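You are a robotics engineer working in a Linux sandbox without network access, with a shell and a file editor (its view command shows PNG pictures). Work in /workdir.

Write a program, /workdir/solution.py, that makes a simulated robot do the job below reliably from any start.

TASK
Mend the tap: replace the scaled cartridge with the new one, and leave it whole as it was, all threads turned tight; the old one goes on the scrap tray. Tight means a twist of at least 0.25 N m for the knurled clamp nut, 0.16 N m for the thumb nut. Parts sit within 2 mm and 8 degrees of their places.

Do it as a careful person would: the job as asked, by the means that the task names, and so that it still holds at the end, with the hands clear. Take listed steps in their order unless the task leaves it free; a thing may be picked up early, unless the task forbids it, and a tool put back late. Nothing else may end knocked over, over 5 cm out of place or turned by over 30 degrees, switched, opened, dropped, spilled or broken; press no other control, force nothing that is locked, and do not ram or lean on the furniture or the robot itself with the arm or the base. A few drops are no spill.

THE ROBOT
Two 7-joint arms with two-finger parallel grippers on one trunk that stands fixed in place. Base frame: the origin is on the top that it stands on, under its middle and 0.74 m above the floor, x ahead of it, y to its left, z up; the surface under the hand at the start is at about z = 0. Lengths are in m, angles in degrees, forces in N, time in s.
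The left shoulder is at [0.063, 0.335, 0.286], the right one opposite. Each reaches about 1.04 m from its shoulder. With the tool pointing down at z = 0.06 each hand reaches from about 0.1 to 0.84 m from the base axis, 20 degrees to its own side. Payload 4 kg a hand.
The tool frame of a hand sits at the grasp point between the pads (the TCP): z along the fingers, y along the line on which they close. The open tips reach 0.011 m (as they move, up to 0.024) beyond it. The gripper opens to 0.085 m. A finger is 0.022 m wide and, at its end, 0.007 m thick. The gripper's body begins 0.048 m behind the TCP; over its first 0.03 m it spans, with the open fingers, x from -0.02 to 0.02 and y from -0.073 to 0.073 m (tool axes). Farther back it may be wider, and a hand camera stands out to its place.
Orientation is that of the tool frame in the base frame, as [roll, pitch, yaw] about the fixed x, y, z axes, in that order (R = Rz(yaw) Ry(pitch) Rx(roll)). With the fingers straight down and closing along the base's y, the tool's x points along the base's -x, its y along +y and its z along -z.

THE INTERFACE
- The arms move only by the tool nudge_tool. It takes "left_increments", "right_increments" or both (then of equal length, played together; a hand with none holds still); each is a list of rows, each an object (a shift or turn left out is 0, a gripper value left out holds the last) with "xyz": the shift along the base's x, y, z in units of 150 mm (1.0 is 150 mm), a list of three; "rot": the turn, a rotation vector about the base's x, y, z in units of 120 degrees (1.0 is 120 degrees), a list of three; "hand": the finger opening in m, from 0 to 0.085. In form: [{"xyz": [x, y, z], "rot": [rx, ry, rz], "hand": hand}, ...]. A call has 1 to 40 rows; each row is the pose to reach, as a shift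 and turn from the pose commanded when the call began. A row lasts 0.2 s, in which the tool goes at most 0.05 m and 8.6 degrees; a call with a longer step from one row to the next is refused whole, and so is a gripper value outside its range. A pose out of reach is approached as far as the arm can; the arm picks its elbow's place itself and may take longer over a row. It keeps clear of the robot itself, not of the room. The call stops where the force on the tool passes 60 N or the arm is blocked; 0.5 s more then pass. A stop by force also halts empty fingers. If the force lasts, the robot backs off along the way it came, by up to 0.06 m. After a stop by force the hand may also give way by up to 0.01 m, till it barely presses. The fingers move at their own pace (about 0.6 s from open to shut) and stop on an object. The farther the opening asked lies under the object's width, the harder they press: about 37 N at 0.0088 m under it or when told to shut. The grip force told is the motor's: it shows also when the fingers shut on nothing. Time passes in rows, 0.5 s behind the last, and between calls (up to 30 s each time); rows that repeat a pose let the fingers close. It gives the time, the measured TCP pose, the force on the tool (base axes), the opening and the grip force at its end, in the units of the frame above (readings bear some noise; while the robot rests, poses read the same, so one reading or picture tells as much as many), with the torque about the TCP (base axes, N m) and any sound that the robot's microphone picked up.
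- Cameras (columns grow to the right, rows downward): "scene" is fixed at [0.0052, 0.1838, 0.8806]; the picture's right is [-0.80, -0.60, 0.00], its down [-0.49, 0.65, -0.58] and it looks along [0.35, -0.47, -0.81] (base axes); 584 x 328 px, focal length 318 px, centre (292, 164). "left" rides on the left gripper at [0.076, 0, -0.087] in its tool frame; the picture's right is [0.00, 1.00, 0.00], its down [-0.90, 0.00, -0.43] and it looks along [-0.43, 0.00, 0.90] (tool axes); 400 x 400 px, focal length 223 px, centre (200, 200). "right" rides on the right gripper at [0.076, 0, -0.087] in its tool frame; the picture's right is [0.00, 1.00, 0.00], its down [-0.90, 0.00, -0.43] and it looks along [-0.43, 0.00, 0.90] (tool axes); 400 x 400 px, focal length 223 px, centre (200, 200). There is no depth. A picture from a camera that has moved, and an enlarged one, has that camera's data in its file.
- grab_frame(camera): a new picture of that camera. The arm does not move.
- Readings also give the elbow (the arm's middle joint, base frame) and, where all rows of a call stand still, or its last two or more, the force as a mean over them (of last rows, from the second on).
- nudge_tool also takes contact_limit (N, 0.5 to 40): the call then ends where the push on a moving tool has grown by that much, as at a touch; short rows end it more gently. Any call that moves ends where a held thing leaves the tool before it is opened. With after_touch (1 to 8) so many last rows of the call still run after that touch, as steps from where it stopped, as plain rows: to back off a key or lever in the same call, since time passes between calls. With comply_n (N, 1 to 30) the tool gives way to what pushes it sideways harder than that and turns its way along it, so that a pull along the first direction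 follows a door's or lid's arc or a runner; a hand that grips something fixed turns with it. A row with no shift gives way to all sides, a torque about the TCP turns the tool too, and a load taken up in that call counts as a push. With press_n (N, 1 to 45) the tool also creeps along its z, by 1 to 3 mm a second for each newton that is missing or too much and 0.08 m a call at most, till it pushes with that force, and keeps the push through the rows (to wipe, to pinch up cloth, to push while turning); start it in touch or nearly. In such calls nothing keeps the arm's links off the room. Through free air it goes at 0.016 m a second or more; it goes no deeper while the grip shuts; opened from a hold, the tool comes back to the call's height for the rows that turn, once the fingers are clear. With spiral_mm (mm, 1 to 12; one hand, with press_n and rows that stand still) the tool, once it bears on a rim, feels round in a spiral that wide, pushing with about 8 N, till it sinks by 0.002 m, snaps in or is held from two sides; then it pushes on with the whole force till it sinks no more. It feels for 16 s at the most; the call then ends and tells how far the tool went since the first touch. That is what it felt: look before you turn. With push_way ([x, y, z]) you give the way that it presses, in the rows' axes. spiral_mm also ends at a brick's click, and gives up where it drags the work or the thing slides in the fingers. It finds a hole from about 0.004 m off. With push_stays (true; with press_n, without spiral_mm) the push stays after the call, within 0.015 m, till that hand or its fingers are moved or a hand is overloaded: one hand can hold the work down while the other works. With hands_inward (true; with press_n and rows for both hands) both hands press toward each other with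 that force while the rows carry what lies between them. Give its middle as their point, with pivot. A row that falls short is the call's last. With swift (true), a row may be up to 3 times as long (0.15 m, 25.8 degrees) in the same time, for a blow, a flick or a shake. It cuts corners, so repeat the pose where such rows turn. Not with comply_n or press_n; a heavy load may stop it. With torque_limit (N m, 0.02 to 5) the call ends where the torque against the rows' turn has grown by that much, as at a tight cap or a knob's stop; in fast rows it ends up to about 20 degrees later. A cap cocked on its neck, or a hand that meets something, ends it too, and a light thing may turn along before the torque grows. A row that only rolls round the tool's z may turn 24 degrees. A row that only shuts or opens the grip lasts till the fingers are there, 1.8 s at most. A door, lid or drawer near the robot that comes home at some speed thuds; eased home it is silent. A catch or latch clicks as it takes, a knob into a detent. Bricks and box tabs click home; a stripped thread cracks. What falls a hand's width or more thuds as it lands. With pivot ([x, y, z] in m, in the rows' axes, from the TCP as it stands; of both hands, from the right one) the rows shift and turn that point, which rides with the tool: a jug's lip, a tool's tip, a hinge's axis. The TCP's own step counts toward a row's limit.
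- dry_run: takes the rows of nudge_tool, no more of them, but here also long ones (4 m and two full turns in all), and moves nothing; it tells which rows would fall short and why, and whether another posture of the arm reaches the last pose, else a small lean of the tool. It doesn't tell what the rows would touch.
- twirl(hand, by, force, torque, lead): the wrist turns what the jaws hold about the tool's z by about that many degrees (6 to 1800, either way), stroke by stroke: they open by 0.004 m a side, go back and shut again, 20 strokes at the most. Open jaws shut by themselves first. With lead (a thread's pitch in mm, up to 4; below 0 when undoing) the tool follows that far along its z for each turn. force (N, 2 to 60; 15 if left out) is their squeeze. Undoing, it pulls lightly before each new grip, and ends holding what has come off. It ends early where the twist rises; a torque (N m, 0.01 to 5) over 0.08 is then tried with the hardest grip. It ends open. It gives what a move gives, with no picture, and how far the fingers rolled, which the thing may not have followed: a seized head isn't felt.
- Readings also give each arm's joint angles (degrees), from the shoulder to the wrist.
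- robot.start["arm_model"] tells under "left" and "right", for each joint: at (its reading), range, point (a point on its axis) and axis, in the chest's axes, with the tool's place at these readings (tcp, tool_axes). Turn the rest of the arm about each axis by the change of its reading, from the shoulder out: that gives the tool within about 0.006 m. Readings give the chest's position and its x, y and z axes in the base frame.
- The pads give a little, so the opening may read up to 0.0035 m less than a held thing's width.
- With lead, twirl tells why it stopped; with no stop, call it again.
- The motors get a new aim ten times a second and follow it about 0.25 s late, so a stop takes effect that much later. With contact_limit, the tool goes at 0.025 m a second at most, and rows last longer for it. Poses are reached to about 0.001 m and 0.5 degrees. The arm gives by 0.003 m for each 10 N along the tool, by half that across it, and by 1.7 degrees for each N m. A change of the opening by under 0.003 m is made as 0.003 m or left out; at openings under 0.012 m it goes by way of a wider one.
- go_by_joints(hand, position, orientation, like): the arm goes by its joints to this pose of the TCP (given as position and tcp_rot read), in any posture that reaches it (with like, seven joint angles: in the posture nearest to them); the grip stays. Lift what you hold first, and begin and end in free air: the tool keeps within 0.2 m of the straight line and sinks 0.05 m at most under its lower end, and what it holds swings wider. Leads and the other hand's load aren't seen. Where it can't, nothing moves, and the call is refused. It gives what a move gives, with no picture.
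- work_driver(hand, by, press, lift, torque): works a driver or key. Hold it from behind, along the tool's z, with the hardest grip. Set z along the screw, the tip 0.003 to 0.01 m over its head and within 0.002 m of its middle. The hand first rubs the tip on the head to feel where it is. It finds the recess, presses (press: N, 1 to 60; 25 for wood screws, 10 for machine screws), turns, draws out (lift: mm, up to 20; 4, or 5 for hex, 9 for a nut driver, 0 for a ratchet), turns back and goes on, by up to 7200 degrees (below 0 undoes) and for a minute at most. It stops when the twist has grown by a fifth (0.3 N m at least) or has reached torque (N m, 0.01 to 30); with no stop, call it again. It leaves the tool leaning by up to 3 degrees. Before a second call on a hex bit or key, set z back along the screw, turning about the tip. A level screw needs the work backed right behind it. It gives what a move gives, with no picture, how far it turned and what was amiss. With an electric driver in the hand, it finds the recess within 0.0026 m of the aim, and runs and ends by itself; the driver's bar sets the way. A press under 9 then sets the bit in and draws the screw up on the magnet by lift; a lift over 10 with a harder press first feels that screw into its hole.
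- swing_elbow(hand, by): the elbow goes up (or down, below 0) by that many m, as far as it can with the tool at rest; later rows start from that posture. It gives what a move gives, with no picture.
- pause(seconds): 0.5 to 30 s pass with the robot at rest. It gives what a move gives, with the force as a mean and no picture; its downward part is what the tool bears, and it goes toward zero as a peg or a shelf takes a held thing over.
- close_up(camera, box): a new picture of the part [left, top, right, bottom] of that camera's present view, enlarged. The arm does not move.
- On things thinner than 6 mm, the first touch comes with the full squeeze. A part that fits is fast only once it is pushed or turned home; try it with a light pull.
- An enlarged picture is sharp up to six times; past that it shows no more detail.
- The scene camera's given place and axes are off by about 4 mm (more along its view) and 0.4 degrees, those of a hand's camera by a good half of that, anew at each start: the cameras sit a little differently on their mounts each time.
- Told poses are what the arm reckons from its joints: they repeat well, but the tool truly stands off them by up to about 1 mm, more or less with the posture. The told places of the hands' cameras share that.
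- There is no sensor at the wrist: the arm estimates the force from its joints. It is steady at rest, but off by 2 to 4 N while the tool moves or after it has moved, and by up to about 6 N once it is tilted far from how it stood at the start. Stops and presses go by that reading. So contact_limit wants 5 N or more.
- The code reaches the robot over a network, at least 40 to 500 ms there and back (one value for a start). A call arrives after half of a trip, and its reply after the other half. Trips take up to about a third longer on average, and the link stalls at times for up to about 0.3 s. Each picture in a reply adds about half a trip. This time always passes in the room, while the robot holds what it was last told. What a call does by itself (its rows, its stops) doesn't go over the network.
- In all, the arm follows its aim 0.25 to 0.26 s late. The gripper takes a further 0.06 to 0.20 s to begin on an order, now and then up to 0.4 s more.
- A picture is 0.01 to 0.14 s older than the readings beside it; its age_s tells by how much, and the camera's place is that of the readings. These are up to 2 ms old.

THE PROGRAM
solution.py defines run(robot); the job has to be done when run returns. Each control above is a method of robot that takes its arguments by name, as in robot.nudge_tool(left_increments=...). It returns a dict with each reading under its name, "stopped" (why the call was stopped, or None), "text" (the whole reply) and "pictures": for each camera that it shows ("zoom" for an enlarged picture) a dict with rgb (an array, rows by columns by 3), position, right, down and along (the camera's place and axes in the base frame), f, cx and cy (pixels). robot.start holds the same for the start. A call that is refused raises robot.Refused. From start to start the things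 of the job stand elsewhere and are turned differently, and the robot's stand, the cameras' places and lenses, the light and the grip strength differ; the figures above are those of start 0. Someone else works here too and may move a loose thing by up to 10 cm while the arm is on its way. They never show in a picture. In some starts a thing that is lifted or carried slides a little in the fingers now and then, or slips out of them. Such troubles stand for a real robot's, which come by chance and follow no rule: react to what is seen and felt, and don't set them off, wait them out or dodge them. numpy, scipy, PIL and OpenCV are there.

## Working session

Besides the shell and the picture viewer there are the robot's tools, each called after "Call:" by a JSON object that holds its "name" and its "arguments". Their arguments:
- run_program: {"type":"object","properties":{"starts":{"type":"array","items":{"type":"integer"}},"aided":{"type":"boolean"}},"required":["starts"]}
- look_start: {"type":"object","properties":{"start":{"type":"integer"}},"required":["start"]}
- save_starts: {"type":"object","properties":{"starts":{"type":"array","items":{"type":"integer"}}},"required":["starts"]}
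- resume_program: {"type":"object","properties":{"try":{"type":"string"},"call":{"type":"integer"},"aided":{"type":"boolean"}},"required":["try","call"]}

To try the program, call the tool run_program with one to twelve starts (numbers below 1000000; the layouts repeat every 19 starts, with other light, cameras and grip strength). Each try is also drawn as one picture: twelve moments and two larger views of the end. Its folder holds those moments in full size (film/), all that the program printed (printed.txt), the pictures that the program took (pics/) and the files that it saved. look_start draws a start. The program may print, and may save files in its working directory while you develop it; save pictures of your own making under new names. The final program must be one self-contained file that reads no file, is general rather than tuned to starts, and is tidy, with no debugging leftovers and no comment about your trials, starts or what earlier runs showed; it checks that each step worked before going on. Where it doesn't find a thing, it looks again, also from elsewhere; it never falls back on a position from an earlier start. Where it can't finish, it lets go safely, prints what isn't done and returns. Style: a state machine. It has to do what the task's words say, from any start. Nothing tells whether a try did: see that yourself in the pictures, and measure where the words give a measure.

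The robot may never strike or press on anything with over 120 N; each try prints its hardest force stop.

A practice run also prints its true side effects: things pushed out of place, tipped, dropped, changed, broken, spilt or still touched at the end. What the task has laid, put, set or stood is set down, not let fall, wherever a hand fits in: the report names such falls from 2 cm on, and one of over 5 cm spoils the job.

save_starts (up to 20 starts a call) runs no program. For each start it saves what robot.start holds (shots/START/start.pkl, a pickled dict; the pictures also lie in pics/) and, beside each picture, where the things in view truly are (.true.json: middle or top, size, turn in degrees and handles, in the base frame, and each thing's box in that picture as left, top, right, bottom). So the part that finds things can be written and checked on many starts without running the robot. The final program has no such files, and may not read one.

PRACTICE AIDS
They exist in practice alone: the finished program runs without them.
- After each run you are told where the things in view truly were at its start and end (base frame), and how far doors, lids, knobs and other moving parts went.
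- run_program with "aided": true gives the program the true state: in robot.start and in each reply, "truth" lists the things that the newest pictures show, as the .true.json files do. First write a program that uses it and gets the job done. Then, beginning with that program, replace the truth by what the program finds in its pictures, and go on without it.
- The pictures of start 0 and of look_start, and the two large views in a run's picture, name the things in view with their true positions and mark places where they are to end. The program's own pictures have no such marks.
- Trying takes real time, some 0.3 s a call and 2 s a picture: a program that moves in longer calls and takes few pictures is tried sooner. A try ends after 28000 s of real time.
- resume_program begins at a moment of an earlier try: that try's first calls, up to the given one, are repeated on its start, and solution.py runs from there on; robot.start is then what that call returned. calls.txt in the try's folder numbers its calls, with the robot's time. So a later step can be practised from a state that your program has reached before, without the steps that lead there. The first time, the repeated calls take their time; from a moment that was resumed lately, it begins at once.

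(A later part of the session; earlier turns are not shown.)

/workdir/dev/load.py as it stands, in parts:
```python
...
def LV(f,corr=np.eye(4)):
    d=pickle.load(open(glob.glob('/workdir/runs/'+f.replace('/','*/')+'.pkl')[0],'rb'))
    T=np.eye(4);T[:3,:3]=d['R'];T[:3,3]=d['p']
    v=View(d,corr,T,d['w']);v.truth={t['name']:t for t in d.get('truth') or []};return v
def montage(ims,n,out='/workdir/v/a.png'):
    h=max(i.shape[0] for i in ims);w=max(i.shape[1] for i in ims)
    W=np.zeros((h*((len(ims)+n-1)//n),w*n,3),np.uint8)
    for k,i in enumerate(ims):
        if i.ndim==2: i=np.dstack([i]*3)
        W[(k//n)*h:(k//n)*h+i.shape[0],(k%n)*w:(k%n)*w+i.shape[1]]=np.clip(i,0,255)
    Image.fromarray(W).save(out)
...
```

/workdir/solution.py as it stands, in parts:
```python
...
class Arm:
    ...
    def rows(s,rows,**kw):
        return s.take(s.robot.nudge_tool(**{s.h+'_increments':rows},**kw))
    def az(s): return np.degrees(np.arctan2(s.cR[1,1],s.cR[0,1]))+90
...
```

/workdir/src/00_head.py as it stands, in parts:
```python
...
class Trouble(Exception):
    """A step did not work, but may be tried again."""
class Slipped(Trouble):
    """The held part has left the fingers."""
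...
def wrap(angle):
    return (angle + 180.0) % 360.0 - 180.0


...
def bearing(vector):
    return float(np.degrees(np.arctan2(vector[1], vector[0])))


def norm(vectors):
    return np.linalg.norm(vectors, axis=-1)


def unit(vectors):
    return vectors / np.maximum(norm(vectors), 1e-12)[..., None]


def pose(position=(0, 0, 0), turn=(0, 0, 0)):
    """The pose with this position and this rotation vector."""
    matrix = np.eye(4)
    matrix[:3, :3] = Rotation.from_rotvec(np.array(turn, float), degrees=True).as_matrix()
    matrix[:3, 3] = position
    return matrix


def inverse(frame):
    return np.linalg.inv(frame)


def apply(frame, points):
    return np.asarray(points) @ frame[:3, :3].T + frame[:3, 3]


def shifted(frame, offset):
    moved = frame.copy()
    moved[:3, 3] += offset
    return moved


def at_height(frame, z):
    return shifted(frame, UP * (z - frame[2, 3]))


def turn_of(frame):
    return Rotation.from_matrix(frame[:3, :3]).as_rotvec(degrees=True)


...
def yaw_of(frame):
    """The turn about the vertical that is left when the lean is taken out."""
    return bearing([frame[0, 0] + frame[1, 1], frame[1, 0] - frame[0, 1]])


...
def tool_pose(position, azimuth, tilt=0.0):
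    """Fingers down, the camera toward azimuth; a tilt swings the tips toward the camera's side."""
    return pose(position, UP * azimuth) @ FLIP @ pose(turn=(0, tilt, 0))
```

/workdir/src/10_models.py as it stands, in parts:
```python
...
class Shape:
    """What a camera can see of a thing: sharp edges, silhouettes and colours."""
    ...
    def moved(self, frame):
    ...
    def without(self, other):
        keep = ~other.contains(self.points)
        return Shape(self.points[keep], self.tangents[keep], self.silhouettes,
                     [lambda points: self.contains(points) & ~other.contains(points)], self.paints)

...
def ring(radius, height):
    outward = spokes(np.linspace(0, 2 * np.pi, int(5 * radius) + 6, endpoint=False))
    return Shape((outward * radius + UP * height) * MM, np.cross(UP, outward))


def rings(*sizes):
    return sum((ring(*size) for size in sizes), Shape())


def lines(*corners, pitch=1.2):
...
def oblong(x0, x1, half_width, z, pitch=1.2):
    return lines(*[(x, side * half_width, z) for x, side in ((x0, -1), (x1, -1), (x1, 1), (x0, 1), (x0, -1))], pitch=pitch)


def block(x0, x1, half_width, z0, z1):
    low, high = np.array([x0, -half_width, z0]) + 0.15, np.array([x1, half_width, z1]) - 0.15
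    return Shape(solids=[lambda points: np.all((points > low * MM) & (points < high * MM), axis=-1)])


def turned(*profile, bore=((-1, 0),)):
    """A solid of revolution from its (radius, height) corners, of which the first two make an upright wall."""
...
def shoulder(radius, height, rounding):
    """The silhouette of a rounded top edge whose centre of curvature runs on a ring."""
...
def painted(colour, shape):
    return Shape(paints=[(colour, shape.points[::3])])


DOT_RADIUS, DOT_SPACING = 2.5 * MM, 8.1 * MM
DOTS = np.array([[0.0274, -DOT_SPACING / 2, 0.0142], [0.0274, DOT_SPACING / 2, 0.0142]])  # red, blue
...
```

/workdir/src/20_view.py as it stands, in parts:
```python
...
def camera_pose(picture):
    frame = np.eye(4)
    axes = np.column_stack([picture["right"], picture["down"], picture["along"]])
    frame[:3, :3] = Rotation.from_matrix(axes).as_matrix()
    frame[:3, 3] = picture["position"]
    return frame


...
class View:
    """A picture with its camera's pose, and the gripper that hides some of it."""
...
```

View /workdir/v/a.png

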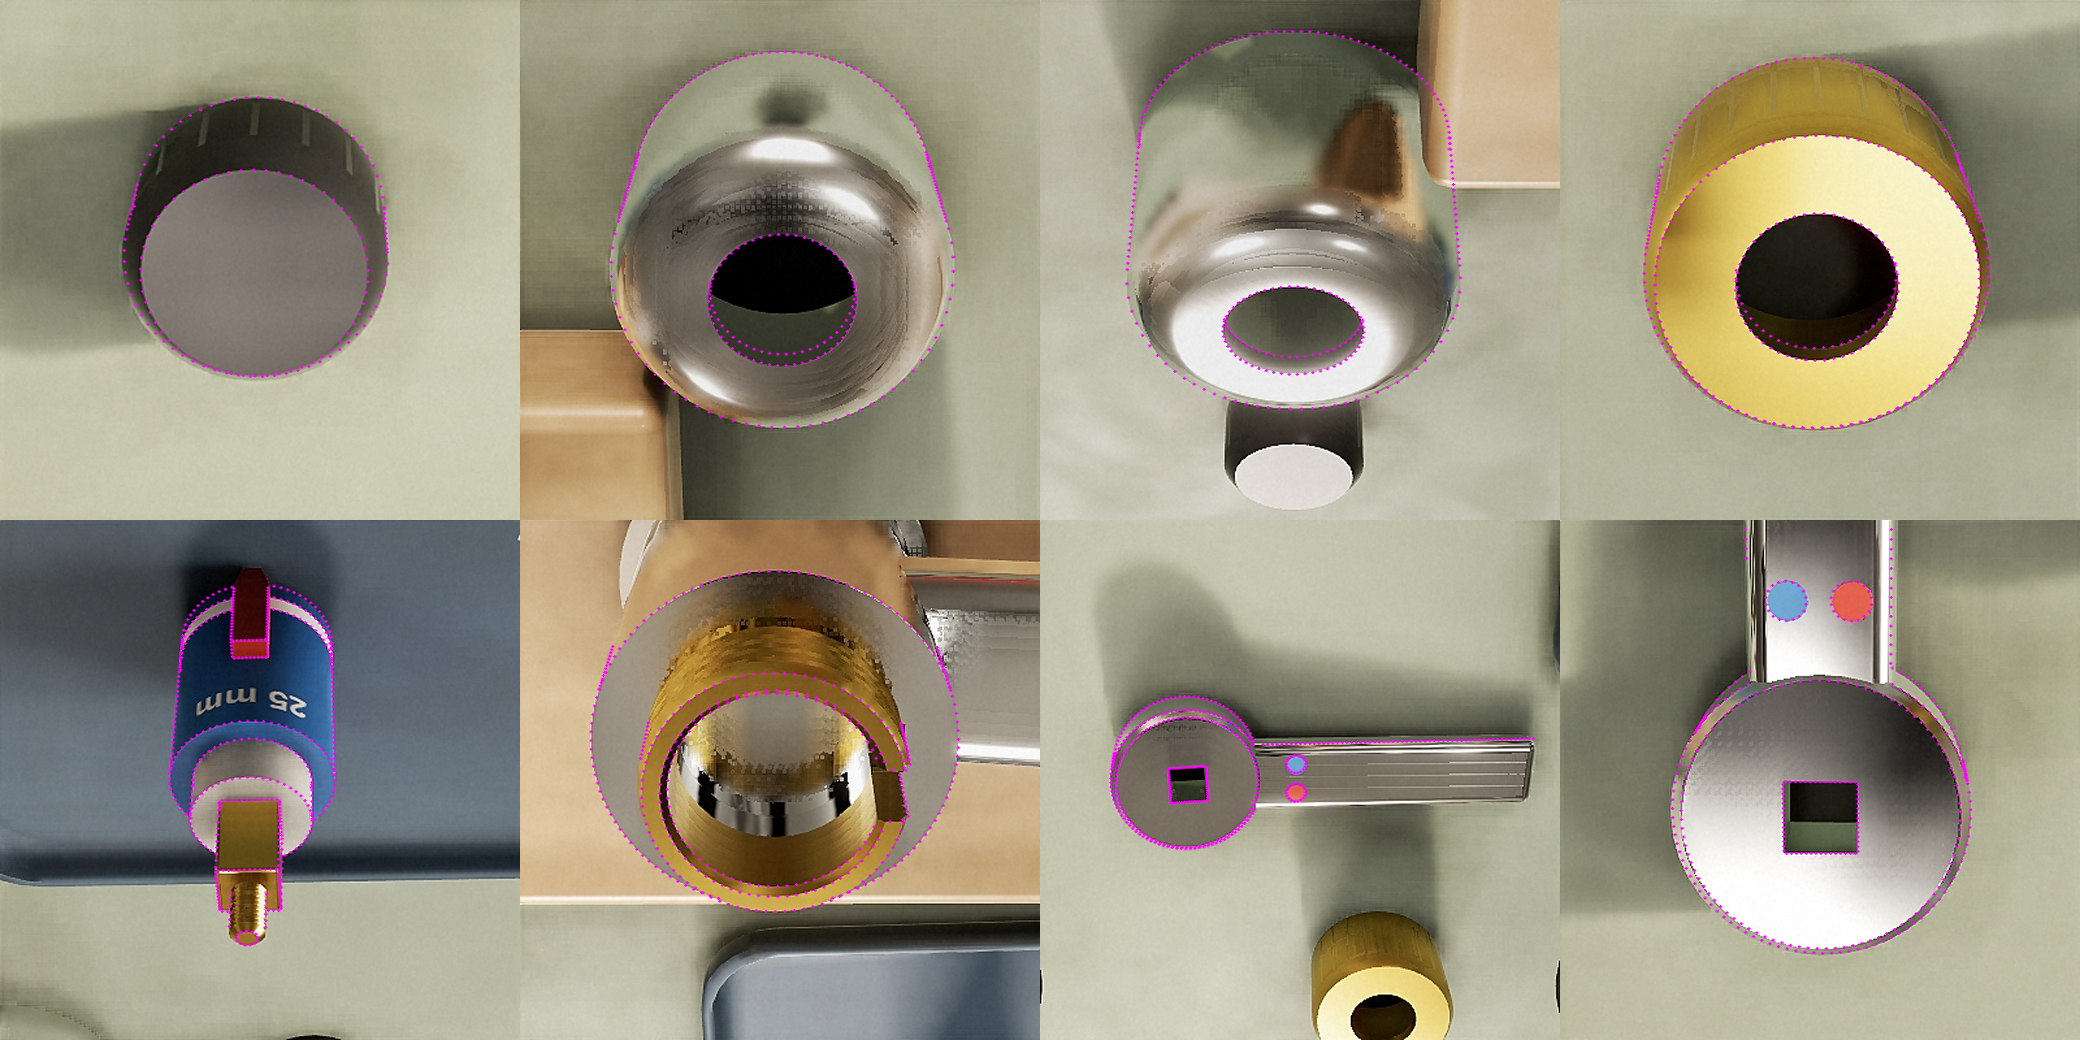

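```bash
cd /workdir && python - <<'EOF'
s=open('src/10_models.py').read()
a=s.index('DOT_RADIUS, DOT_SPACING')
s=s[:a]+'''def tray(length, width, height, floor):
    x, y = length / 2, width / 2
    return block(-x, x, y, -1, height).without(block(7 - x, x - 7, y - 7, floor, 99)) + oblong(-x, x, y, height, 3)


DOT_RADIUS, DOT_SPACING = 2.5 * MM, 8.06 * MM
DOTS = np.array([[0.0278, -DOT_SPACING / 2, 0.0143], [0.0278, DOT_SPACING / 2, 0.0143]])  # red, blue
BOARD_TOP = 0.030

# Each part's origin is the middle of its underside; x points along the key, the handle or the spout.
THUMB_NUT_SHAPE = (turned((12.3, 0), (12.3, 10.5), (10.5, 13.6)) + rings((12.3, 0), (10.5, 13.6), (3.2, 0))
                   + shoulder(12.2, 10.5, 0.1) + painted("black", rings((12.4, 5), (12, 12), (8, -0.1))))
HANDLE = (block(17, 92, 8.5, -8, 0) + lines((19, -9, -1.5), (91, -9, -1.5)) + lines((19, 9, -1.5), (91, 9, -1.5))
          + lines((92.5, -7, -1), (92.5, 7, -1))).moved(pose((0, 0, 0.0114), (0, -6, 0)))
LEVER_SHAPE = (turned((19.4, 0), (19.4, 12.1), (18, 14)).without(block(-5.1, 5.1, 5.1, -1, 15)) + HANDLE
               + rings((19.4, 0), (19.4, 12.1), (18, 14)) + oblong(-4.8, 4.8, 4.8, 14, 0.6) + oblong(-4.8, 4.8, 4.8, 0, 0.6)
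               + sum(((ring(2.5, 0.1) + painted(colour, ring(1, 0.1))).moved(pose(place, (0, -6, 0)))
                      for colour, place in zip(("red", "blue"), DOTS)), Shape()))
DOME_SHAPE = (turned((23.5, 0), (23.5, 26.8), (22.2, 31.5), (18.7, 35), (15, 35.5), bore=((20.5, 32), (9.7, 32.4)))
              + rings((23.5, 0), (20.5, 0), (9.7, 35.5), (9.7, 32.4)) + shoulder(14, 26.8, 9.5))
CLAMP_NUT_SHAPE = (turned((20.1, 0), (20.1, 22.5), (18.7, 25), bore=((16.5, 21.9), (9.4, 22)))
                   + rings((20.1, 0), (16.5, 0), (18.7, 25), (9.4, 25), (9.4, 22)) + shoulder(20, 22.5, 0.1)
                   + painted("brass", rings((14, 25.1), (20.2, 16), (18.3, -0.1))))
SPINDLE = (turned((9, 34), (9, 42)) + turned((2.5, 55.4), (2.5, 63), (1.5, 64)) + rings((9, 34), (9, 42), (1.5, 64))
           + block(-4.4, 4.4, 4.4, 42, 55.4) + oblong(-4.4, 4.4, 4.4, 55.4, 0.6) + oblong(-4.4, 4.4, 4.4, 42, 0.6)
           + sum((lines((x, y, 42), (x, y, 55.4)) for x, y in product((-4.4, 4.4), repeat=2)), Shape())
           + painted("brass", oblong(-4.6, 4.6, 4.6, 49, 0.4)))
KEY = (block(12, 15.7, 2.7, 2, 19.3) + oblong(12.3, 15.7, 2.7, 19.3, 0.5)
       + sum((lines((15.7, y, 6), (15.7, y, 19.3), pitch=0.6) for y in (-2.7, 2.7)), Shape()))
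OLD_CARTRIDGE_SHAPE = turned((12.5, 0), (12.5, 34)) + rings((12.5, 1), (12.5, 34)) + SPINDLE + KEY
NEW_CARTRIDGE_SHAPE = (OLD_CARTRIDGE_SHAPE + rings((12.5, 4), (12.5, 7)) + painted("blue", rings((12.6, 14), (10.7, 34.1)))
                       + painted("red", lines((15.8, 0, 6), (15.8, 0, 19.4), (13, 0, 19.4), pitch=0.4)))
BODY_SHAPE = ((turned((23.4, 90), (23.4, 102), bore=((12.9, 0),))
               + turned((16.3, 102), (16.3, 114.5), (15.7, 116), bore=((12.8, 114.8), (13.6, 116)))
               + rings((23.4, 102), (15.7, 116), (13.6, 116), (12.8, 114.8))).without(block(10, 18, 3.7, 95, 120))
              + sum((lines((16, y, 102), (16, y, 115), (13, y, 116)) for y in (-3.45, 3.45)), Shape()))
BOARD_SHAPE = (block(-77, 107, 68, 0, 30) + oblong(-77, 107, 68, 29.5, 2.5)
               + block(-24, 24, 24, 29, 91) + block(0, 118, 15, 50, 92))
SCRAP_TRAY_SHAPE, SPARES_TRAY_SHAPE = tray(130, 100, 28, 6), tray(160, 110, 11, 4)
'''
open('src/10_models.py','w').write(s)
EOF
python - <<'EOF'
import pickle,numpy as np
for k in (0,2,5):
    d=pickle.load(open('/workdir/shots/%d/start.pkl'%k,'rb'))
    if k==0:
        print(d.keys()); print(d['arm_model'])
    print([d[x] for x in ('left_position','right_position','left_tcp_rot','right_tcp_rot','chest position','left_joint angles','right_joint angles')])
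EOF
grep -h -i "fall short" runs/*/printed.txt | cut -c1-500 | head -5; cat dev/e9.py | head -60; cat shots/0/pics/*scene.true.json | head -c 1500
```

```text
dict_keys(['stopped', 'text', 't', 'left_position', 'left_tcp_rot', 'left_contact_force', 'left_moment', 'left_opening', 'left_gripper_force', 'left_joint angles', 'left_elbow', 'right_position', 'right_tcp_rot', 'right_contact_force', 'right_moment', 'right_opening', 'right_gripper_force', 'right_joint angles', 'right_elbow', 'chest position', 'chest axes', 'pictures', 'arm_model'])
{'left': {'at': [30.27, 40.76, -10.37, 45.01, 6.83, 94.56, 142.34], 'range': [[-175.0, 175.0], [-126.0, 126.0], [-175.0, 175.0], [2.0, 145.0], [-175.0, 175.0], [-117.0, 117.0], [-175.0, 175.0]], 'point': [[0.06, 0.33, -0.1283], [0.0627, 0.3346, 0.0], [0.1846, 0.2709, 0.1594], [0.2993, 0.1967, 0.3195], [0.4599, 0.0649, 0.3372], [0.5435, 0.0004, 0.3458], [0.5437, 0.0002, 0.1783]], 'axis': [[0.0, 0.0, -1.0], [0.5041, 0.8637, 0.0], [0.5639, -0.3291, 0.7574], [0.6136, 0.7808, -0.1175], [0.7896, -0.6082, 0.0813], [0.6102, 0.7923, 0.0011], [0.0021, -0.0003, -1.0]], 'slides': [False, False, False, False, False, False, False], 'tcp': [0.544, 0.0002, 0.0363], 'tool_axes': [[-1.0, -0.0009, -0.0021], [-0.0009, 1.0, -0.0003], [0.0021, -0.0003, -1.0]]}, 'right': {'at': [2.88, 7.7, 33.75, 82.47, -4.29, 91.07, -149.48], 'range': [[-175.0, 175.0], [-126.0, 126.0], [-175.0, 175.0], [2.0, 145.0], [-175.0, 175.0], [-117.0, 117.0], [-175.0, 175.0]], 'point': [[0.06, -0.33, -0.1283], [0.0603, -0.3354, 0.0], [0.0887, -0.3403, 0.2085], [0.1201, -0.3334, 0.4165], [0.3028, -0.4339, 0.4201], [0.3941, -0.4875, 0.4222], [0.3944, -0.4874, 0.2547]], 'axis': [[0.0, 0.0, 1.0], [-0.0503, 0.9987, 0.0], [-0.1338, -0.0067, -0.991], [0.508, 0.8581, -0.0744], [-0.8611, 0.5081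, -0.0194], [0.5082, 0.8613, 0.0004], [-0.0008, 0.0001, 1.0]], 'slides': [False, False, False, False, False, False, False], 'tcp': [0.3945, -0.4874, 0.1127], 'tool_axes': [[-1.0, 0.0003, -0.0008], [0.0003, 1.0, -0.0001], [0.0008, -0.0001, -1.0]]}}
[[0.5441, 0.0001, 0.322], [0.3944, -0.4875, 0.3985], [180.0, 0.1, -179.9], [-180.0, 0.0, -180.0], [0.0, -0.0001, 0.2858], [30.3, 40.8, -10.4, 45.0, 6.8, 94.6, 142.3], [2.9, 7.7, 33.7, 82.5, -4.3, 91.1, -149.5]]
[[0.3982, 0.4499, 0.365], [0.3761, 0.0027, 0.323], [-180.0, 0.0, 180.0], [179.9, 0.0, 179.9], [-0.0001, -0.0002, 0.2859], [15.8, 6.6, 40.9, 90.2, -4.3, 84.8, -154.8], [47.7, 20.5, 2.1, 78.1, -0.8, 81.4, 134.4]]
[[0.4605, -0.0067, 0.3853], [0.4249, -0.4616, 0.3812], [-180.0, 0.0, -179.9], [-179.9, 0.1, -180.0], [-0.0001, -0.0, 0.2859], [35.1, 30.8, -10.5, 51.1, 5.4, 98.5, 136.6], [29.5, 15.4, 66.8, 83.3, -14.2, 90.3, -143.6]]
[0.2, -0.37, 0.05] {'stopped': None, 'left hand would fall short': 'row 1, 2 (row 1: the arm would meet the other arm; short by 0.132 m and 2.0 degrees; no clear posture reaches the last pose from here; it does with the tool turned by [-14.0, -4.0, 0.0] degrees about the base axes)', 'pictures': {}}
[0.2, -0.44, 0.05] {'stopped': None, 'left hand would fall short': 'row 1, 2 (row 1: the arm would meet the other arm; short by 0.175 m and 10.0 degrees; no clear posture reaches the last pose from here; it does with the tool turned by [-14.0, -4.0, 0.0] degrees about the base axes)', 'pictures': {}}
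[0.15, -0.36, 0.05] {'stopped': None, 'left hand would fall short': 'row 1, 2 (row 1: the arm would meet the other arm; short by 0.105 m and 3.0 degrees; no clear posture reaches the last pose from here)', 'pictures': {}}
[0.2, -0.5, 0.05] {'stopped': None, 'left hand would fall short': 'row 1, 2 (row 1: the arm would meet the other arm; short by 0.256 m and 3.0 degrees; no clear posture reaches the last pose from here)', 'pictures': {}}
def run(robot):
    a=Arm(robot,'left');b=Arm(robot,'right')
    tap=np.array([0.3082,-0.1393,0.0])
    a.cp=tap+[0,0,0.18];a.cR=down(-180)
    a.move(tap+[0,0,0.167])
    a.move(tap+[0,0,0.138],step=0.002,contact_limit=7);a.show('c1')
    a.move(hold=5,press_n=15);a.show('p15')
    a.move(hold=5,press_n=30);a.show('p30')
    a.grip(0.05);a.sync();a.move(tap+[0,0,0.20]);tr(a.snap('new_in',tap+[0,0,0.13],0.07),'new','spare mi')
    P=np.array([0.36,0.1985,0])
    a.move(P+[0,0,0.2],down(-90),w=0.06);a.move(P+[0,0,0.06]);a.move(P+[0,0,0.028]);a.grip(0);a.show('g')
    a.move(P+[0,0,0.2]);a.move(tap+[0,0,0.2],down(0))
    a.move(tap+[0,0,0.13],step=0.002,contact_limit=7);a.show('c2')
    tr(b.snap('s1',tap+[0,0,0.13],0.08),'clamp')
    for k in range(6):
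        r=a.take(robot.twirl(hand='left',by=540,lead=1.5,force=30,torque=0.4));a.show('tw');print(r['stopped'])
        r=b.snap('g%d'%(k+1),tap+[0,0,0.13],0.08);tr(r,'clamp','spare mi')
        if a.r['stopped']: break
    a.sync();a.move(a.cp+[0,0,0.07])
{"time_s": 0.0, "things": [{"name": "new cartridge", "centre": [0.266, 0.008, 0.036], "size": [0.025, 0.028, 0.064], "yaw": -88.0, "tilt": 0, "foot_top_z": [0.004, 0.068], "box": [246, 250, 257, 263]}, {"name": "tap lever", "centre": [0.27, -0.14, 0.149], "size": [0.036, 0.111, 0.021], "yaw": -90.0, "tilt": 0, "foot_top_z": [0.138, 0.159], "box": [265, 182, 302, 209]}, {"name": "dome cover", "centre": [0.308, -0.14, 0.12], "size": [0.048, 0.046, 0.036], "yaw": -90.0, "tilt": 0, "foot_top_z": [0.102, 0.138], "box": [264, 188, 281, 205]}, {"name": "thumb nut", "centre": [0.308, -0.14, 0.159], "size": [0.025, 0.024, 0.014], "yaw": -90.0, "tilt": 0, "foot_top_z": [0.152, 0.165], "box": [267, 182, 277, 192]}, {"name": "scrap tray", "centre": [0.248, -0.362, 0.014], "size": [0.13, 0.1, 0.028], "yaw": -21.0, "tilt": 0, "foot_top_z": [0.0, 0.028], "box": [309, 152, 354, 194]}, {"name": "mixer tap leaflet", "centre": [0.561, -0.24, 0.133], "size": [0.42, 0.193, 0.265], "yaw": -91.0, "tilt": 0, "foot_top_z": [0.0, 0.265], "box": [149, 53, 294, 211]}, {"name": "folded blue t-shirt", "centre": [0.594, 0.244, 0.03], "size": [0.18, 0.199, 0.02], "yaw": 91.0, "tilt": 0, "foot_top_z": [0.02, 0.041], "box": [72, 216, 145, 282]}, {"name": "folded grey t-shirt", "centre": [0.598, 0.251, 0.01], "size": [0.18, 0.199, 0.02], "yaw": 89.0, "tilt": 0, "foot_top_z": [-0.002, 0.022], "box": [117, 246, 145, 282]}, {"name": "spare mixer tap", "centre": [0.29, -0.14, 0.058], "size": [0.136, 0.185, 0.116],
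```

```bash
cd /workdir && cat > src/30_arm.py <<'EOF'
# ---------------------------------------------------------------- the arms

OPEN = 0.085
TOUCH = 7.0  # N


def azimuth_of(tool):
    return yaw_of(tool @ FLIP)


class Arm:
    """One arm with its gripper and its camera."""

    def __init__(self, robot, name):
        start, model = robot.start, robot.start["arm_model"][name]
        self.robot, self.name = robot, name
        self.shoulder = np.add(start["chest position"], model["point"][1])
        self.hand_length = norm(np.subtract(model["tcp"], model["point"][5]))
        self.roll_sign = np.sign(np.dot(model["axis"][6], model["tool_axes"][2]))
        self.read(start)
        self.whole_picture = start["pictures"][name]
        self.mount = inverse(self.tool) @ camera_pose(self.whole_picture)
        self.correction = np.eye(4)
        self.least_opening = None  # set while something is held

    def read(self, reply):
        position, angles, self.opening, force, joints, elbow = (
            reply[f"{self.name}_{key}"]
            for key in ("position", "tcp_rot", "opening", "contact_force", "joint angles", "elbow"))
        self.tool = pose(position, Rotation.from_euler("xyz", angles, degrees=True).as_rotvec(degrees=True))
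        self.force = np.array(force)
        by_joints = bearing(self.wrist(self.tool) - elbow) - self.roll_sign * joints[6]
        self.azimuth = by_joints + wrap(azimuth_of(self.tool) - by_joints)

    def call(self, control, **arguments):
        """Use a control of the robot; gives why it stopped early, if it did."""
        reply = getattr(self.robot, control)(**arguments)
        self.read(reply)
        stopped = reply["stopped"] or ""
        if self.least_opening and self.opening < self.least_opening:
            self.least_opening = None
            raise Slipped("it slipped out of the fingers")
        return stopped

    # ---- reach

    def wrist(self, tool):
        return tool[:3, 3] - self.hand_length * tool[:3, 2]

    def bearing_to(self, point):
        return bearing(point - self.shoulder)

    def roll(self, tool):
        return wrap(azimuth_of(tool) - self.bearing_to(self.wrist(tool)))

    def suits(self, tool):
        """A quick test of whether the arm can take this pose."""
        span = self.wrist(tool) - self.shoulder
        return 0.27 < norm(span) < 0.705 and norm(span[:2]) > 0.2 and abs(self.roll(tool)) < 155

    def reaches(self, *goals):
        try:
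            reply = self.robot.dry_run(**self.rows(self.route(goals, 0.4, 50)))
        except self.robot.Refused:
            return False
        return "fall short" not in reply["text"]

    # ---- moving

    def route(self, goals, step=0.045, turn=8.0):
        """Poses in even steps through the goals, turning the way that the wrist allows."""
        def coordinates(tool, azimuth):
            return np.r_[tool[:3, 3], azimuth, turn_of(inverse(tool_pose((0, 0, 0), azimuth)) @ tool)]

        poses, last = [], coordinates(self.tool, self.azimuth)
        for goal in goals:
            change = wrap(azimuth_of(goal) - last[3])
            azimuth = last[3] + change if abs(change) < 20 else self.bearing_to(self.wrist(goal)) + self.roll(goal)
            way = coordinates(goal, azimuth) - last
            count = int(max(norm(way[:3]) / step, norm(way[3:]) / turn)) + 1
            for here in last + way * np.arange(1, count + 1)[:, None] / count:
                poses.append(tool_pose(here[:3], here[3]) @ pose(turn=here[4:]))
            last = last + way
        return poses

    def rows(self, poses, opening=None):
        rows, turn = [], np.zeros(3)
        for goal in poses:
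            shortest = turn_of(goal @ inverse(self.tool))
            turn = min(shortest, shortest - 360 * unit(shortest), key=lambda option, last=turn: norm(option - last))
            rows.append({"xyz": ((goal - self.tool)[:3, 3] / 0.15).tolist(), "rot": (turn / 120).tolist()})
        if opening is not None:
            rows[0]["hand"] = float(opening)
        return {f"{self.name}_increments": rows}

    def follow(self, poses, opening=None, **options):
        for first in range(0, len(poses), 21):
            stopped = self.call("nudge_tool", **self.rows(poses[first:first + 21], opening), **options)
            if stopped:
                return stopped
        return ""

    def miss(self, goal):
        """How far the tool is off a pose, a degree counting as a millimetre."""
        return max(norm((goal - self.tool)[:3, 3]), norm(turn_of(goal @ inverse(self.tool))) * MM)

    def move(self, *goals, opening=None, step=0.045, within=3 * MM):
        """Go through free air, and make sure of having arrived."""
        stopped = self.follow(self.route(goals, step), opening)
        for _ in range(2):
            if not stopped and within < self.miss(goals[-1]) < 0.03:
                stopped = self.follow(self.route(goals[-1:], step))
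        if stopped or self.miss(goals[-1]) > max(within, 4 * MM):
            raise Trouble(f"the {self.name} hand did not arrive. {stopped}")

    def rise(self, height, step=0.045):
        self.move(shifted(self.tool, UP * height), step=step, within=0.02)

    def feel(self, goal, limit=TOUCH, step=2 * MM):
        """Creep toward a pose; tells whether something was touched on the way."""
        return bool(self.follow(self.route([goal], step), contact_limit=limit))

    def press(self, force, rows=5, **options):
        return self.follow([self.tool] * rows, press_n=force, push_way=[0, 0, -1], **options)

    def set_fingers(self, opening):
        self.least_opening = None
        self.follow([self.tool], opening)

    # ---- looking

    def viewpoint(self, target, azimuth, tilt=0.0, distance=0.18):
        """The tool pose from which the camera looks straight at a point."""
        tool = tool_pose((0, 0, 0), azimuth, tilt)
        return shifted(tool, target - apply(tool @ self.mount, UP * distance))

    def look(self, target=None, size=None):
        """The camera's whole view, or an enlarged one that is so wide at a point."""
        if target is None:
            picture = self.robot.grab_frame(camera=self.name)["pictures"][self.name]
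        else:
            whole = self.whole_picture
            extent = np.array(np.shape(whole["rgb"])[1::-1])
            local = apply(inverse(self.tool @ self.mount @ self.correction), target)
            scale = whole["f"] / max(local[2], 0.02)
            half = int(np.clip(size * scale / 2, extent.min() / 12, extent.min() / 2))
            middle = np.clip(local[:2] * scale + (whole["cx"], whole["cy"]), half, extent - half).astype(int)
            box = np.r_[middle - half, middle + half].tolist()
            picture = self.robot.close_up(camera=self.name, box=box)["pictures"]["zoom"]
        return View(picture, self.correction, self.tool, self.opening)


EOF
cat > dev/e14.py <<'EOF'
import pickle
def keep(v,name):
    pickle.dump(dict(rgb=v.rgb.astype(np.uint8),position=v.told[:3,3],right=v.told[:3,0],down=v.told[:3,1],along=v.told[:3,2],f=v.focal,cx=v.centre[0]+.5,cy=v.centre[1]+.5,p=v.tool[:3,3],R=v.tool[:3,:3],w=v.opening),open(name+'.pkl','wb'))
def run(robot):
    arms=sorted([Arm(robot,n) for n in ('left','right')],key=lambda a:abs(a.tool[1,3]))
    for a in arms:
        g=tool_pose((0.36,0.2*np.sign(a.shoulder[1]),0.38),0)
        a.move(at_height(a.tool,0.38),g)
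    for a in arms: keep(a.look(),'sv_'+a.name)
    a,b=arms
    g=tool_pose((0.15,0.66*np.sign(b.shoulder[1]),0.36),70*np.sign(b.shoulder[1]));print(b.reaches(g));b.move(g)
    a.move(tool_pose((0.36,0,0.38),0));keep(a.look(),'sv_mid')
EOF
cat src/*.py dev/e14.py > solution.py && python -c "import solution"
```

```text
(no output)
```

Call:
{"name": "run_program", "arguments": {"starts": [0,1,2,3,5,6,8,9], "aided": true}}

```text
start 0: the program ran to its end; ended at 18 s after 10 calls; force stops 0; side effects: none; picture: runs/016_start0/film.png
truly, at the start (base frame, m): new cartridge middle [0.266, 0.008, 0.036], turned -88.0 degrees; tap lever middle [0.27, -0.14, 0.149], turned -90.0 degrees; dome cover middle [0.308, -0.14, 0.12], turned -90.0 degrees; thumb nut middle [0.308, -0.14, 0.159], turned -90.0 degrees; scrap tray middle [0.248, -0.362, 0.014], turned -21.0 degrees; mixer tap leaflet middle [0.561, -0.24, 0.133], turned -91.0 degrees; folded blue t-shirt middle [0.594, 0.244, 0.03], turned 91.0 degrees; folded grey t-shirt middle [0.598, 0.251, 0.01], turned 89.0 degrees; spare mixer tap middle [0.29, -0.14, 0.058], turned -90.0 degrees; blue spares tray middle [0.267, 0.028, 0.006], turned -88.0 degrees; yellow whale t-shirt middle [0.604, -0.547, 0.033], its own corners (two of the hem, then the upper outer ends) [[0.692, -0.512, 0.013], [0.61, -0.507, 0.002], [0.527, -0.479, 0.004], [0.639, -0.639, 0.001]], the middle of its top edge [0.523, -0.585, 0.006], 21% lying open
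truly, at the end (base frame, m): new cartridge middle [0.266, 0.008, 0.036], turned -88.0 degrees; tap lever middle [0.27, -0.14, 0.149], turned -90.0 degrees; dome cover middle [0.308, -0.14, 0.12], turned -90.0 degrees; thumb nut middle [0.308, -0.14, 0.159], turned -90.0 degrees; scrap tray middle [0.248, -0.362, 0.014], turned -21.0 degrees; spare mixer tap middle [0.29, -0.14, 0.058], turned -90.0 degrees; blue spares tray middle [0.267, 0.028, 0.006], turned -88.0 degrees; mixer tap leaflet middle [0.561, -0.24, 0.133], turned -91.0 degrees
True

start 1: the program crashed; ended at 1 s after 2 calls; force stops 0; side effects: none; picture: runs/016_start1/film.png
truly, at the start (base frame, m): new cartridge middle [0.171, 0.06, 0.036], turned -93.0 degrees; tap lever middle [0.171, -0.09, 0.149], turned -90.0 degrees; dome cover middle [0.208, -0.09, 0.12], turned -90.0 degrees; thumb nut middle [0.208, -0.09, 0.159], turned -90.0 degrees; scrap tray middle [0.185, -0.251, 0.014], turned 84.0 degrees; mixer tap leaflet middle [0.475, -0.115, 0.133], turned -103.0 degrees; yellow whale t-shirt middle [0.504, -0.497, 0.033], its own corners (two of the hem, then the upper outer ends) [[0.593, -0.462, 0.013], [0.51, -0.457, 0.002], [0.427, -0.429, 0.004], [0.54, -0.589, 0.001]], the middle of its top edge [0.423, -0.535, 0.006], 21% lying open; spare mixer tap middle [0.191, -0.09, 0.058], turned -90.0 degrees
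truly, at the end (base frame, m): new cartridge middle [0.171, 0.06, 0.036], turned -93.0 degrees; tap lever middle [0.171, -0.09, 0.149], turned -90.0 degrees; dome cover middle [0.208, -0.09, 0.12], turned -90.0 degrees; thumb nut middle [0.208, -0.09, 0.159], turned -90.0 degrees; scrap tray middle [0.185, -0.251, 0.014], turned 84.0 degrees; mixer tap leaflet middle [0.475, -0.115, 0.133], turned -103.0 degrees; yellow whale t-shirt middle [0.504, -0.497, 0.033], its own corners (two of the hem, then the upper outer ends) [[0.593, -0.462, 0.013], [0.51, -0.457, 0.002], [0.427, -0.429, 0.004], [0.54, -0.589, 0.001]], the middle of its top edge [0.423, -0.535, 0.006], 21% lying open; spare mixer tap middle [0.191, -0.09, 0.058], turned -90.0 degrees
Traceback (most recent call last):
  File "solution.py", line 668, in run
    a.move(at_height(a.tool,0.38),g)
    ~~~~~~^^^^^^^^^^^^^^^^^^^^^^^^^^
  File "solution.py", line 617, in move
    stopped = self.follow(self.route(goals, step), opening)
  File "solution.py", line 606, in follow
    stopped = self.call("nudge_tool", **self.rows(poses[first:first + 21], opening), **options)
  File "solution.py", line 545, in call
    reply = getattr(self.robot, control)(**arguments)
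Refused: row 1 steps farther than a row can; nothing moved

start 2: the program ran to its end; ended at 20 s after 10 calls; force stops 0; side effects: none; picture: runs/016_start2/film.png
truly, at the start (base frame, m): new cartridge middle [0.419, 0.3, 0.036], turned -136.0 degrees; tap lever middle [0.304, 0.205, 0.149], turned -135.0 degrees; dome cover middle [0.331, 0.178, 0.12], turned -135.0 degrees; thumb nut middle [0.331, 0.178, 0.159], turned -135.0 degrees; scrap tray middle [0.161, 0.115, 0.014], turned -86.0 degrees; mixer tap leaflet middle [0.499, -0.013, 0.133], turned -136.0 degrees; spare mixer tap middle [0.319, 0.191, 0.058], turned -135.0 degrees; blue spares tray middle [0.434, 0.313, 0.006], turned -136.0 degrees; yellow whale t-shirt middle [0.252, -0.319, 0.033], its own corners (two of the hem, then the upper outer ends) [[0.34, -0.357, 0.013], [0.284, -0.295, 0.002], [0.246, -0.216, 0.004], [0.213, -0.409, 0.001]], the middle of its top edge [0.168, -0.288, 0.006], 21% lying open
truly, at the end (base frame, m): new cartridge middle [0.419, 0.3, 0.036], turned -136.0 degrees; tap lever middle [0.304, 0.205, 0.149], turned -135.0 degrees; dome cover middle [0.331, 0.178, 0.12], turned -135.0 degrees; thumb nut middle [0.331, 0.178, 0.159], turned -135.0 degrees; scrap tray middle [0.161, 0.115, 0.014], turned -86.0 degrees; mixer tap leaflet middle [0.499, -0.013, 0.133], turned -136.0 degrees; spare mixer tap middle [0.319, 0.191, 0.058], turned -135.0 degrees
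True

start 3: the program ran to its end; ended at 18 s after 10 calls; force stops 0; side effects: none; picture: runs/016_start3/film.png
truly, at the start (base frame, m): new cartridge middle [0.241, 0.363, 0.036], turned -87.0 degrees; tap lever middle [0.22, 0.21, 0.149], turned -90.0 degrees; dome cover middle [0.258, 0.21, 0.12], turned -90.0 degrees; thumb nut middle [0.258, 0.21, 0.159], turned -90.0 degrees; scrap tray middle [0.164, -0.004, 0.014], turned 171.0 degrees; mixer tap leaflet middle [0.512, 0.212, 0.133], turned -85.0 degrees; spare mixer tap middle [0.24, 0.21, 0.058], turned -90.0 degrees; yellow whale t-shirt middle [0.554, -0.197, 0.033], its own corners (two of the hem, then the upper outer ends) [[0.642, -0.162, 0.013], [0.56, -0.157, 0.002], [0.477, -0.129, 0.004], [0.589, -0.289, 0.001]], the middle of its top edge [0.473, -0.235, 0.006], 21% lying open; folded blue t-shirt middle [0.544, 0.594, 0.03], turned 91.0 degrees; blue spares tray middle [0.242, 0.383, 0.006], turned -87.0 degrees; folded grey t-shirt middle [0.548, 0.601, 0.01], turned 89.0 degrees
truly, at the end (base frame, m): new cartridge middle [0.241, 0.363, 0.036], turned -87.0 degrees; tap lever middle [0.22, 0.21, 0.149], turned -90.0 degrees; dome cover middle [0.258, 0.21, 0.12], turned -90.0 degrees; thumb nut middle [0.258, 0.21, 0.159], turned -90.0 degrees; scrap tray middle [0.164, -0.004, 0.014], turned 171.0 degrees; mixer tap leaflet middle [0.512, 0.212, 0.133], turned -85.0 degrees; spare mixer tap middle [0.24, 0.21, 0.058], turned -90.0 degrees; yellow whale t-shirt middle [0.554, -0.197, 0.033], its own corners (two of the hem, then the upper outer ends) [[0.642, -0.162, 0.013], [0.56, -0.157, 0.002], [0.477, -0.129, 0.004], [0.589, -0.289, 0.001]],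 the middle of its top edge [0.473, -0.235, 0.006], 21% lying open
True

start 5: the program ran to its end; ended at 19 s after 10 calls; force stops 0; side effects: none; picture: runs/016_start5/film.png
truly, at the start (base frame, m): new cartridge middle [0.218, 0.07, 0.036], turned -90.0 degrees; tap lever middle [0.221, -0.09, 0.149], turned -90.0 degrees; dome cover middle [0.258, -0.09, 0.12], turned -90.0 degrees; thumb nut middle [0.258, -0.09, 0.159], turned -90.0 degrees; scrap tray middle [0.257, -0.253, 0.014], turned -152.0 degrees; mixer tap leaflet middle [0.505, -0.158, 0.133], turned -91.0 degrees; yellow whale t-shirt middle [0.554, -0.497, 0.033], its own corners (two of the hem, then the upper outer ends) [[0.643, -0.462, 0.013], [0.56, -0.457, 0.002], [0.477, -0.429, 0.004], [0.59, -0.589, 0.001]], the middle of its top edge [0.473, -0.535, 0.006], 21% lying open; spare mixer tap middle [0.241, -0.09, 0.058], turned -90.0 degrees
truly, at the end (base frame, m): new cartridge middle [0.218, 0.07, 0.036], turned -90.0 degrees; tap lever middle [0.221, -0.09, 0.149], turned -90.0 degrees; dome cover middle [0.258, -0.09, 0.12], turned -90.0 degrees; thumb nut middle [0.258, -0.09, 0.159], turned -90.0 degrees; scrap tray middle [0.257, -0.253, 0.014], turned -152.0 degrees; mixer tap leaflet middle [0.505, -0.158, 0.133], turned -91.0 degrees; spare mixer tap middle [0.241, -0.09, 0.058], turned -90.0 degrees; blue spares tray middle [0.22, 0.09, 0.006], turned -90.0 degrees
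True

start 6: the program ran to its end; ended at 20 s after 10 calls; force stops 0; side effects: none; picture: runs/016_start6/film.png
truly, at the start (base frame, m): new cartridge middle [0.244, -0.027, 0.036], turned -96.0 degrees; tap lever middle [0.221, -0.19, 0.149], turned -90.0 degrees; dome cover middle [0.258, -0.19, 0.12], turned -90.0 degrees; thumb nut middle [0.258, -0.19, 0.159], turned -90.0 degrees; scrap tray middle [0.213, -0.444, 0.014], turned 9.0 degrees; mixer tap leaflet middle [0.502, -0.239, 0.133], turned -81.0 degrees; yellow whale t-shirt middle [0.554, -0.597, 0.033], its own corners (two of the hem, then the upper outer ends) [[0.643, -0.562, 0.013], [0.56, -0.557, 0.002], [0.477, -0.529, 0.004], [0.59, -0.689, 0.001]], the middle of its top edge [0.473, -0.635, 0.006], 21% lying open; spare mixer tap middle [0.241, -0.19, 0.058], turned -90.0 degrees; blue spares tray middle [0.248, -0.007, 0.006], turned -96.0 degrees; folded blue t-shirt middle [0.544, 0.194, 0.03], turned 91.0 degrees
truly, at the end (base frame, m): new cartridge middle [0.244, -0.027, 0.036], turned -96.0 degrees; tap lever middle [0.221, -0.19, 0.149], turned -90.0 degrees; dome cover middle [0.258, -0.19, 0.12], turned -90.0 degrees; thumb nut middle [0.258, -0.19, 0.159], turned -90.0 degrees; scrap tray middle [0.213, -0.444, 0.014], turned 9.0 degrees; blue spares tray middle [0.248, -0.007, 0.006], turned -96.0 degrees; mixer tap leaflet middle [0.502, -0.239, 0.133], turned -81.0 degrees; spare mixer tap middle [0.241, -0.19, 0.058], turned -90.0 degrees; folded blue t-shirt middle [0.544, 0.194, 0.03], turned 91.0 degrees
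True

start 8: the program ran to its end; ended at 18 s after 10 calls; force stops 0; side effects: none; picture: runs/016_start8/film.png
truly, at the start (base frame, m): new cartridge middle [0.183, 0.017, 0.036], turned -92.0 degrees; tap lever middle [0.17, -0.14, 0.149], turned -90.0 degrees; dome cover middle [0.208, -0.14, 0.12], turned -90.0 degrees; thumb nut middle [0.208, -0.14, 0.159], turned -90.0 degrees; scrap tray middle [0.193, -0.36, 0.014], turned 72.0 degrees; mixer tap leaflet middle [0.491, -0.192, 0.133], turned -96.0 degrees; yellow whale t-shirt middle [0.504, -0.547, 0.033], its own corners (two of the hem, then the upper outer ends) [[0.592, -0.512, 0.013], [0.51, -0.507, 0.002], [0.427, -0.479, 0.004], [0.539, -0.639, 0.001]], the middle of its top edge [0.423, -0.585, 0.006], 21% lying open; folded blue t-shirt middle [0.494, 0.244, 0.03], turned 91.0 degrees; folded grey t-shirt middle [0.498, 0.251, 0.01], turned 89.0 degrees
truly, at the end (base frame, m): new cartridge middle [0.183, 0.017, 0.036], turned -92.0 degrees; tap lever middle [0.17, -0.14, 0.149], turned -90.0 degrees; dome cover middle [0.208, -0.14, 0.12], turned -90.0 degrees; thumb nut middle [0.208, -0.14, 0.159], turned -90.0 degrees; scrap tray middle [0.193, -0.36, 0.014], turned 72.0 degrees; mixer tap leaflet middle [0.491, -0.192, 0.133], turned -96.0 degrees; spare mixer tap middle [0.19, -0.14, 0.058], turned -90.0 degrees; blue spares tray middle [0.186, 0.036, 0.006], turned -92.0 degrees; folded blue t-shirt middle [0.494, 0.244, 0.03], turned 91.0 degrees
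True

start 9: the program ran to its end; ended at 18 s after 10 calls; force stops 0; side effects: none; picture: runs/016_start9/film.png
truly, at the start (base frame, m): new cartridge middle [0.247, 0.058, 0.036], turned -87.0 degrees; tap lever middle [0.221, -0.09, 0.149], turned -90.0 degrees; dome cover middle [0.258, -0.09, 0.12], turned -90.0 degrees; thumb nut middle [0.258, -0.09, 0.159], turned -90.0 degrees; scrap tray middle [0.199, -0.277, 0.014], turned 126.0 degrees; mixer tap leaflet middle [0.565, -0.096, 0.133], turned -91.0 degrees; yellow whale t-shirt middle [0.554, -0.497, 0.033], its own corners (two of the hem, then the upper outer ends) [[0.643, -0.462, 0.013], [0.56, -0.457, 0.002], [0.477, -0.429, 0.004], [0.59, -0.589, 0.001]], the middle of its top edge [0.473, -0.535, 0.006], 21% lying open; folded blue t-shirt middle [0.544, 0.294, 0.03], turned 91.0 degrees; folded grey t-shirt middle [0.548, 0.302, 0.01], turned 89.0 degrees; spare mixer tap middle [0.241, -0.09, 0.058], turned -90.0 degrees
truly, at the end (base frame, m): new cartridge middle [0.247, 0.058, 0.036], turned -87.0 degrees; tap lever middle [0.221, -0.09, 0.149], turned -90.0 degrees; dome cover middle [0.258, -0.09, 0.12], turned -90.0 degrees; thumb nut middle [0.258, -0.09, 0.159], turned -90.0 degrees; scrap tray middle [0.199, -0.277, 0.014], turned 126.0 degrees; mixer tap leaflet middle [0.565, -0.096, 0.133], turned -91.0 degrees; spare mixer tap middle [0.241, -0.09, 0.058], turned -90.0 degrees; blue spares tray middle [0.247, 0.078, 0.006], turned -87.0 degrees
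True
```

```bash
cd /workdir && cut -c1-600 runs/016_start1/calls.txt; python - <<'EOF'
import pickle
for k in range(19):
    d=pickle.load(open('/workdir/shots/%d/start.pkl'%k,'rb'))
    print(k,*[[round(v,2) for v in d[x]] for x in ('left_position','right_position')],*[[round(v) for v in d[x]] for x in ('left_joint angles','right_joint angles')])
exec(open('/workdir/dev/load.py').read())
montage([LV('016_start%d/sv_%s'%(k,n)).rgb for n in ('left','mid','right') for k in (0,2,3,8,9)],5)
EOF
```

```text
1 1.2 s nudge_tool
0 [0.54, 0.0, 0.32] [0.39, -0.49, 0.4] [30, 41, -10, 45, 7, 95, 142] [3, 8, 34, 82, -4, 91, -150]
1 [0.54, -0.07, 0.32] [0.34, -0.31, 0.39] [39, 49, -5, 28, 4, 103, 139] [94, -23, 61, 98, 20, 94, 146]
2 [0.4, 0.45, 0.36] [0.38, 0.0, 0.32] [16, 7, 41, 90, -4, 85, -155] [48, 20, 2, 78, -1, 81, 134]
3 [0.38, 0.5, 0.4] [0.37, 0.05, 0.3] [1, 6, 34, 83, -4, 91, -147] [53, 26, 3, 74, -1, 80, 130]
4 [0.42, 0.47, 0.41] [0.38, 0.01, 0.33] [26, 14, 64, 78, -12, 96, -144] [47, 22, 0, 75, 0, 83, 133]
5 [0.46, -0.01, 0.39] [0.42, -0.46, 0.38] [35, 31, -10, 51, 5, 98, 137] [30, 15, 67, 83, -14, 90, -144]
6 [0.46, -0.06, 0.38] [0.34, -0.47, 0.38] [49, 36, 12, 42, -8, 102, 139] [-25, 0, 1, 94, 0, 86, -154]
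7 [0.46, 0.51, 0.34] [0.38, 0.03, 0.3] [6, 21, 46, 80, -15, 85, -141] [50, 24, 3, 78, -1, 79, 132]
8 [0.54, -0.04, 0.3] [0.36, -0.52, 0.34] [34, 46, -13, 40, 9, 95, 138] [-5, 5, 30, 95, -3, 80, -144]
9 [0.54, 0.01, 0.34] [0.43, -0.45, 0.37] [30, 40, -9, 44, 6, 96, 144] [29, 16, 64, 84, -15, 89, -145]
10 [0.46, -0.01, 0.37] [0.48, -0.49, 0.34] [31, 32, -18, 54, 10, 95, 134] [12, 24, 52, 79, -19, 86, -141]
11 [0.54, -0.0, 0.35] [0.36, -0.53, 0.38] [28, 42, -18, 39, 12, 100, 140] [-11, 6, 26, 86, -3, 88, -143]
12 [0.54, -0.06, 0.3] [0.4, -0.43, 0.39] [36, 48, -12, 36, 9, 97, 137] [34, 7, 58, 87, -6, 89, -156]
13 [0.46, 0.06, 0.41] [0.34, -0.31, 0.37] [24, 25, -18, 56, 8, 100, 140] [93, -23, 61, 101, 20, 91, 147]
14 [0.54, -0.03, 0.34] [0.47, -0.54, 0.33] [37, 44, 3, 35, -2, 102, 145] [0, 24, 43, 78, -16, 84, -138]
15 [0.46, 0.04, 0.41] [0.45, -0.41, 0.39] [33, 26, -5, 54, 2, 100, 142] [35, 16, 65, 80, -15, 93, -152]
16 [0.54, -0.03, 0.3] [0.37, -0.39, 0.43] [30, 45, -21, 43, 15, 94, 136] [-1, 1, 11, 84, 0, 96, -168]
17 [0.54, -0.06, 0.33] [0.44, -0.54, 0.37] [38, 48, -4, 29, 3, 104, 140] [1, 20, 45, 76, -14, 90, -138]
18 [0.46, -0.0, 0.36] [0.47, -0.54, 0.34] [40, 30, 0, 57, 0, 94, 140] [1, 23, 43, 76, -15, 87, -139]
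```

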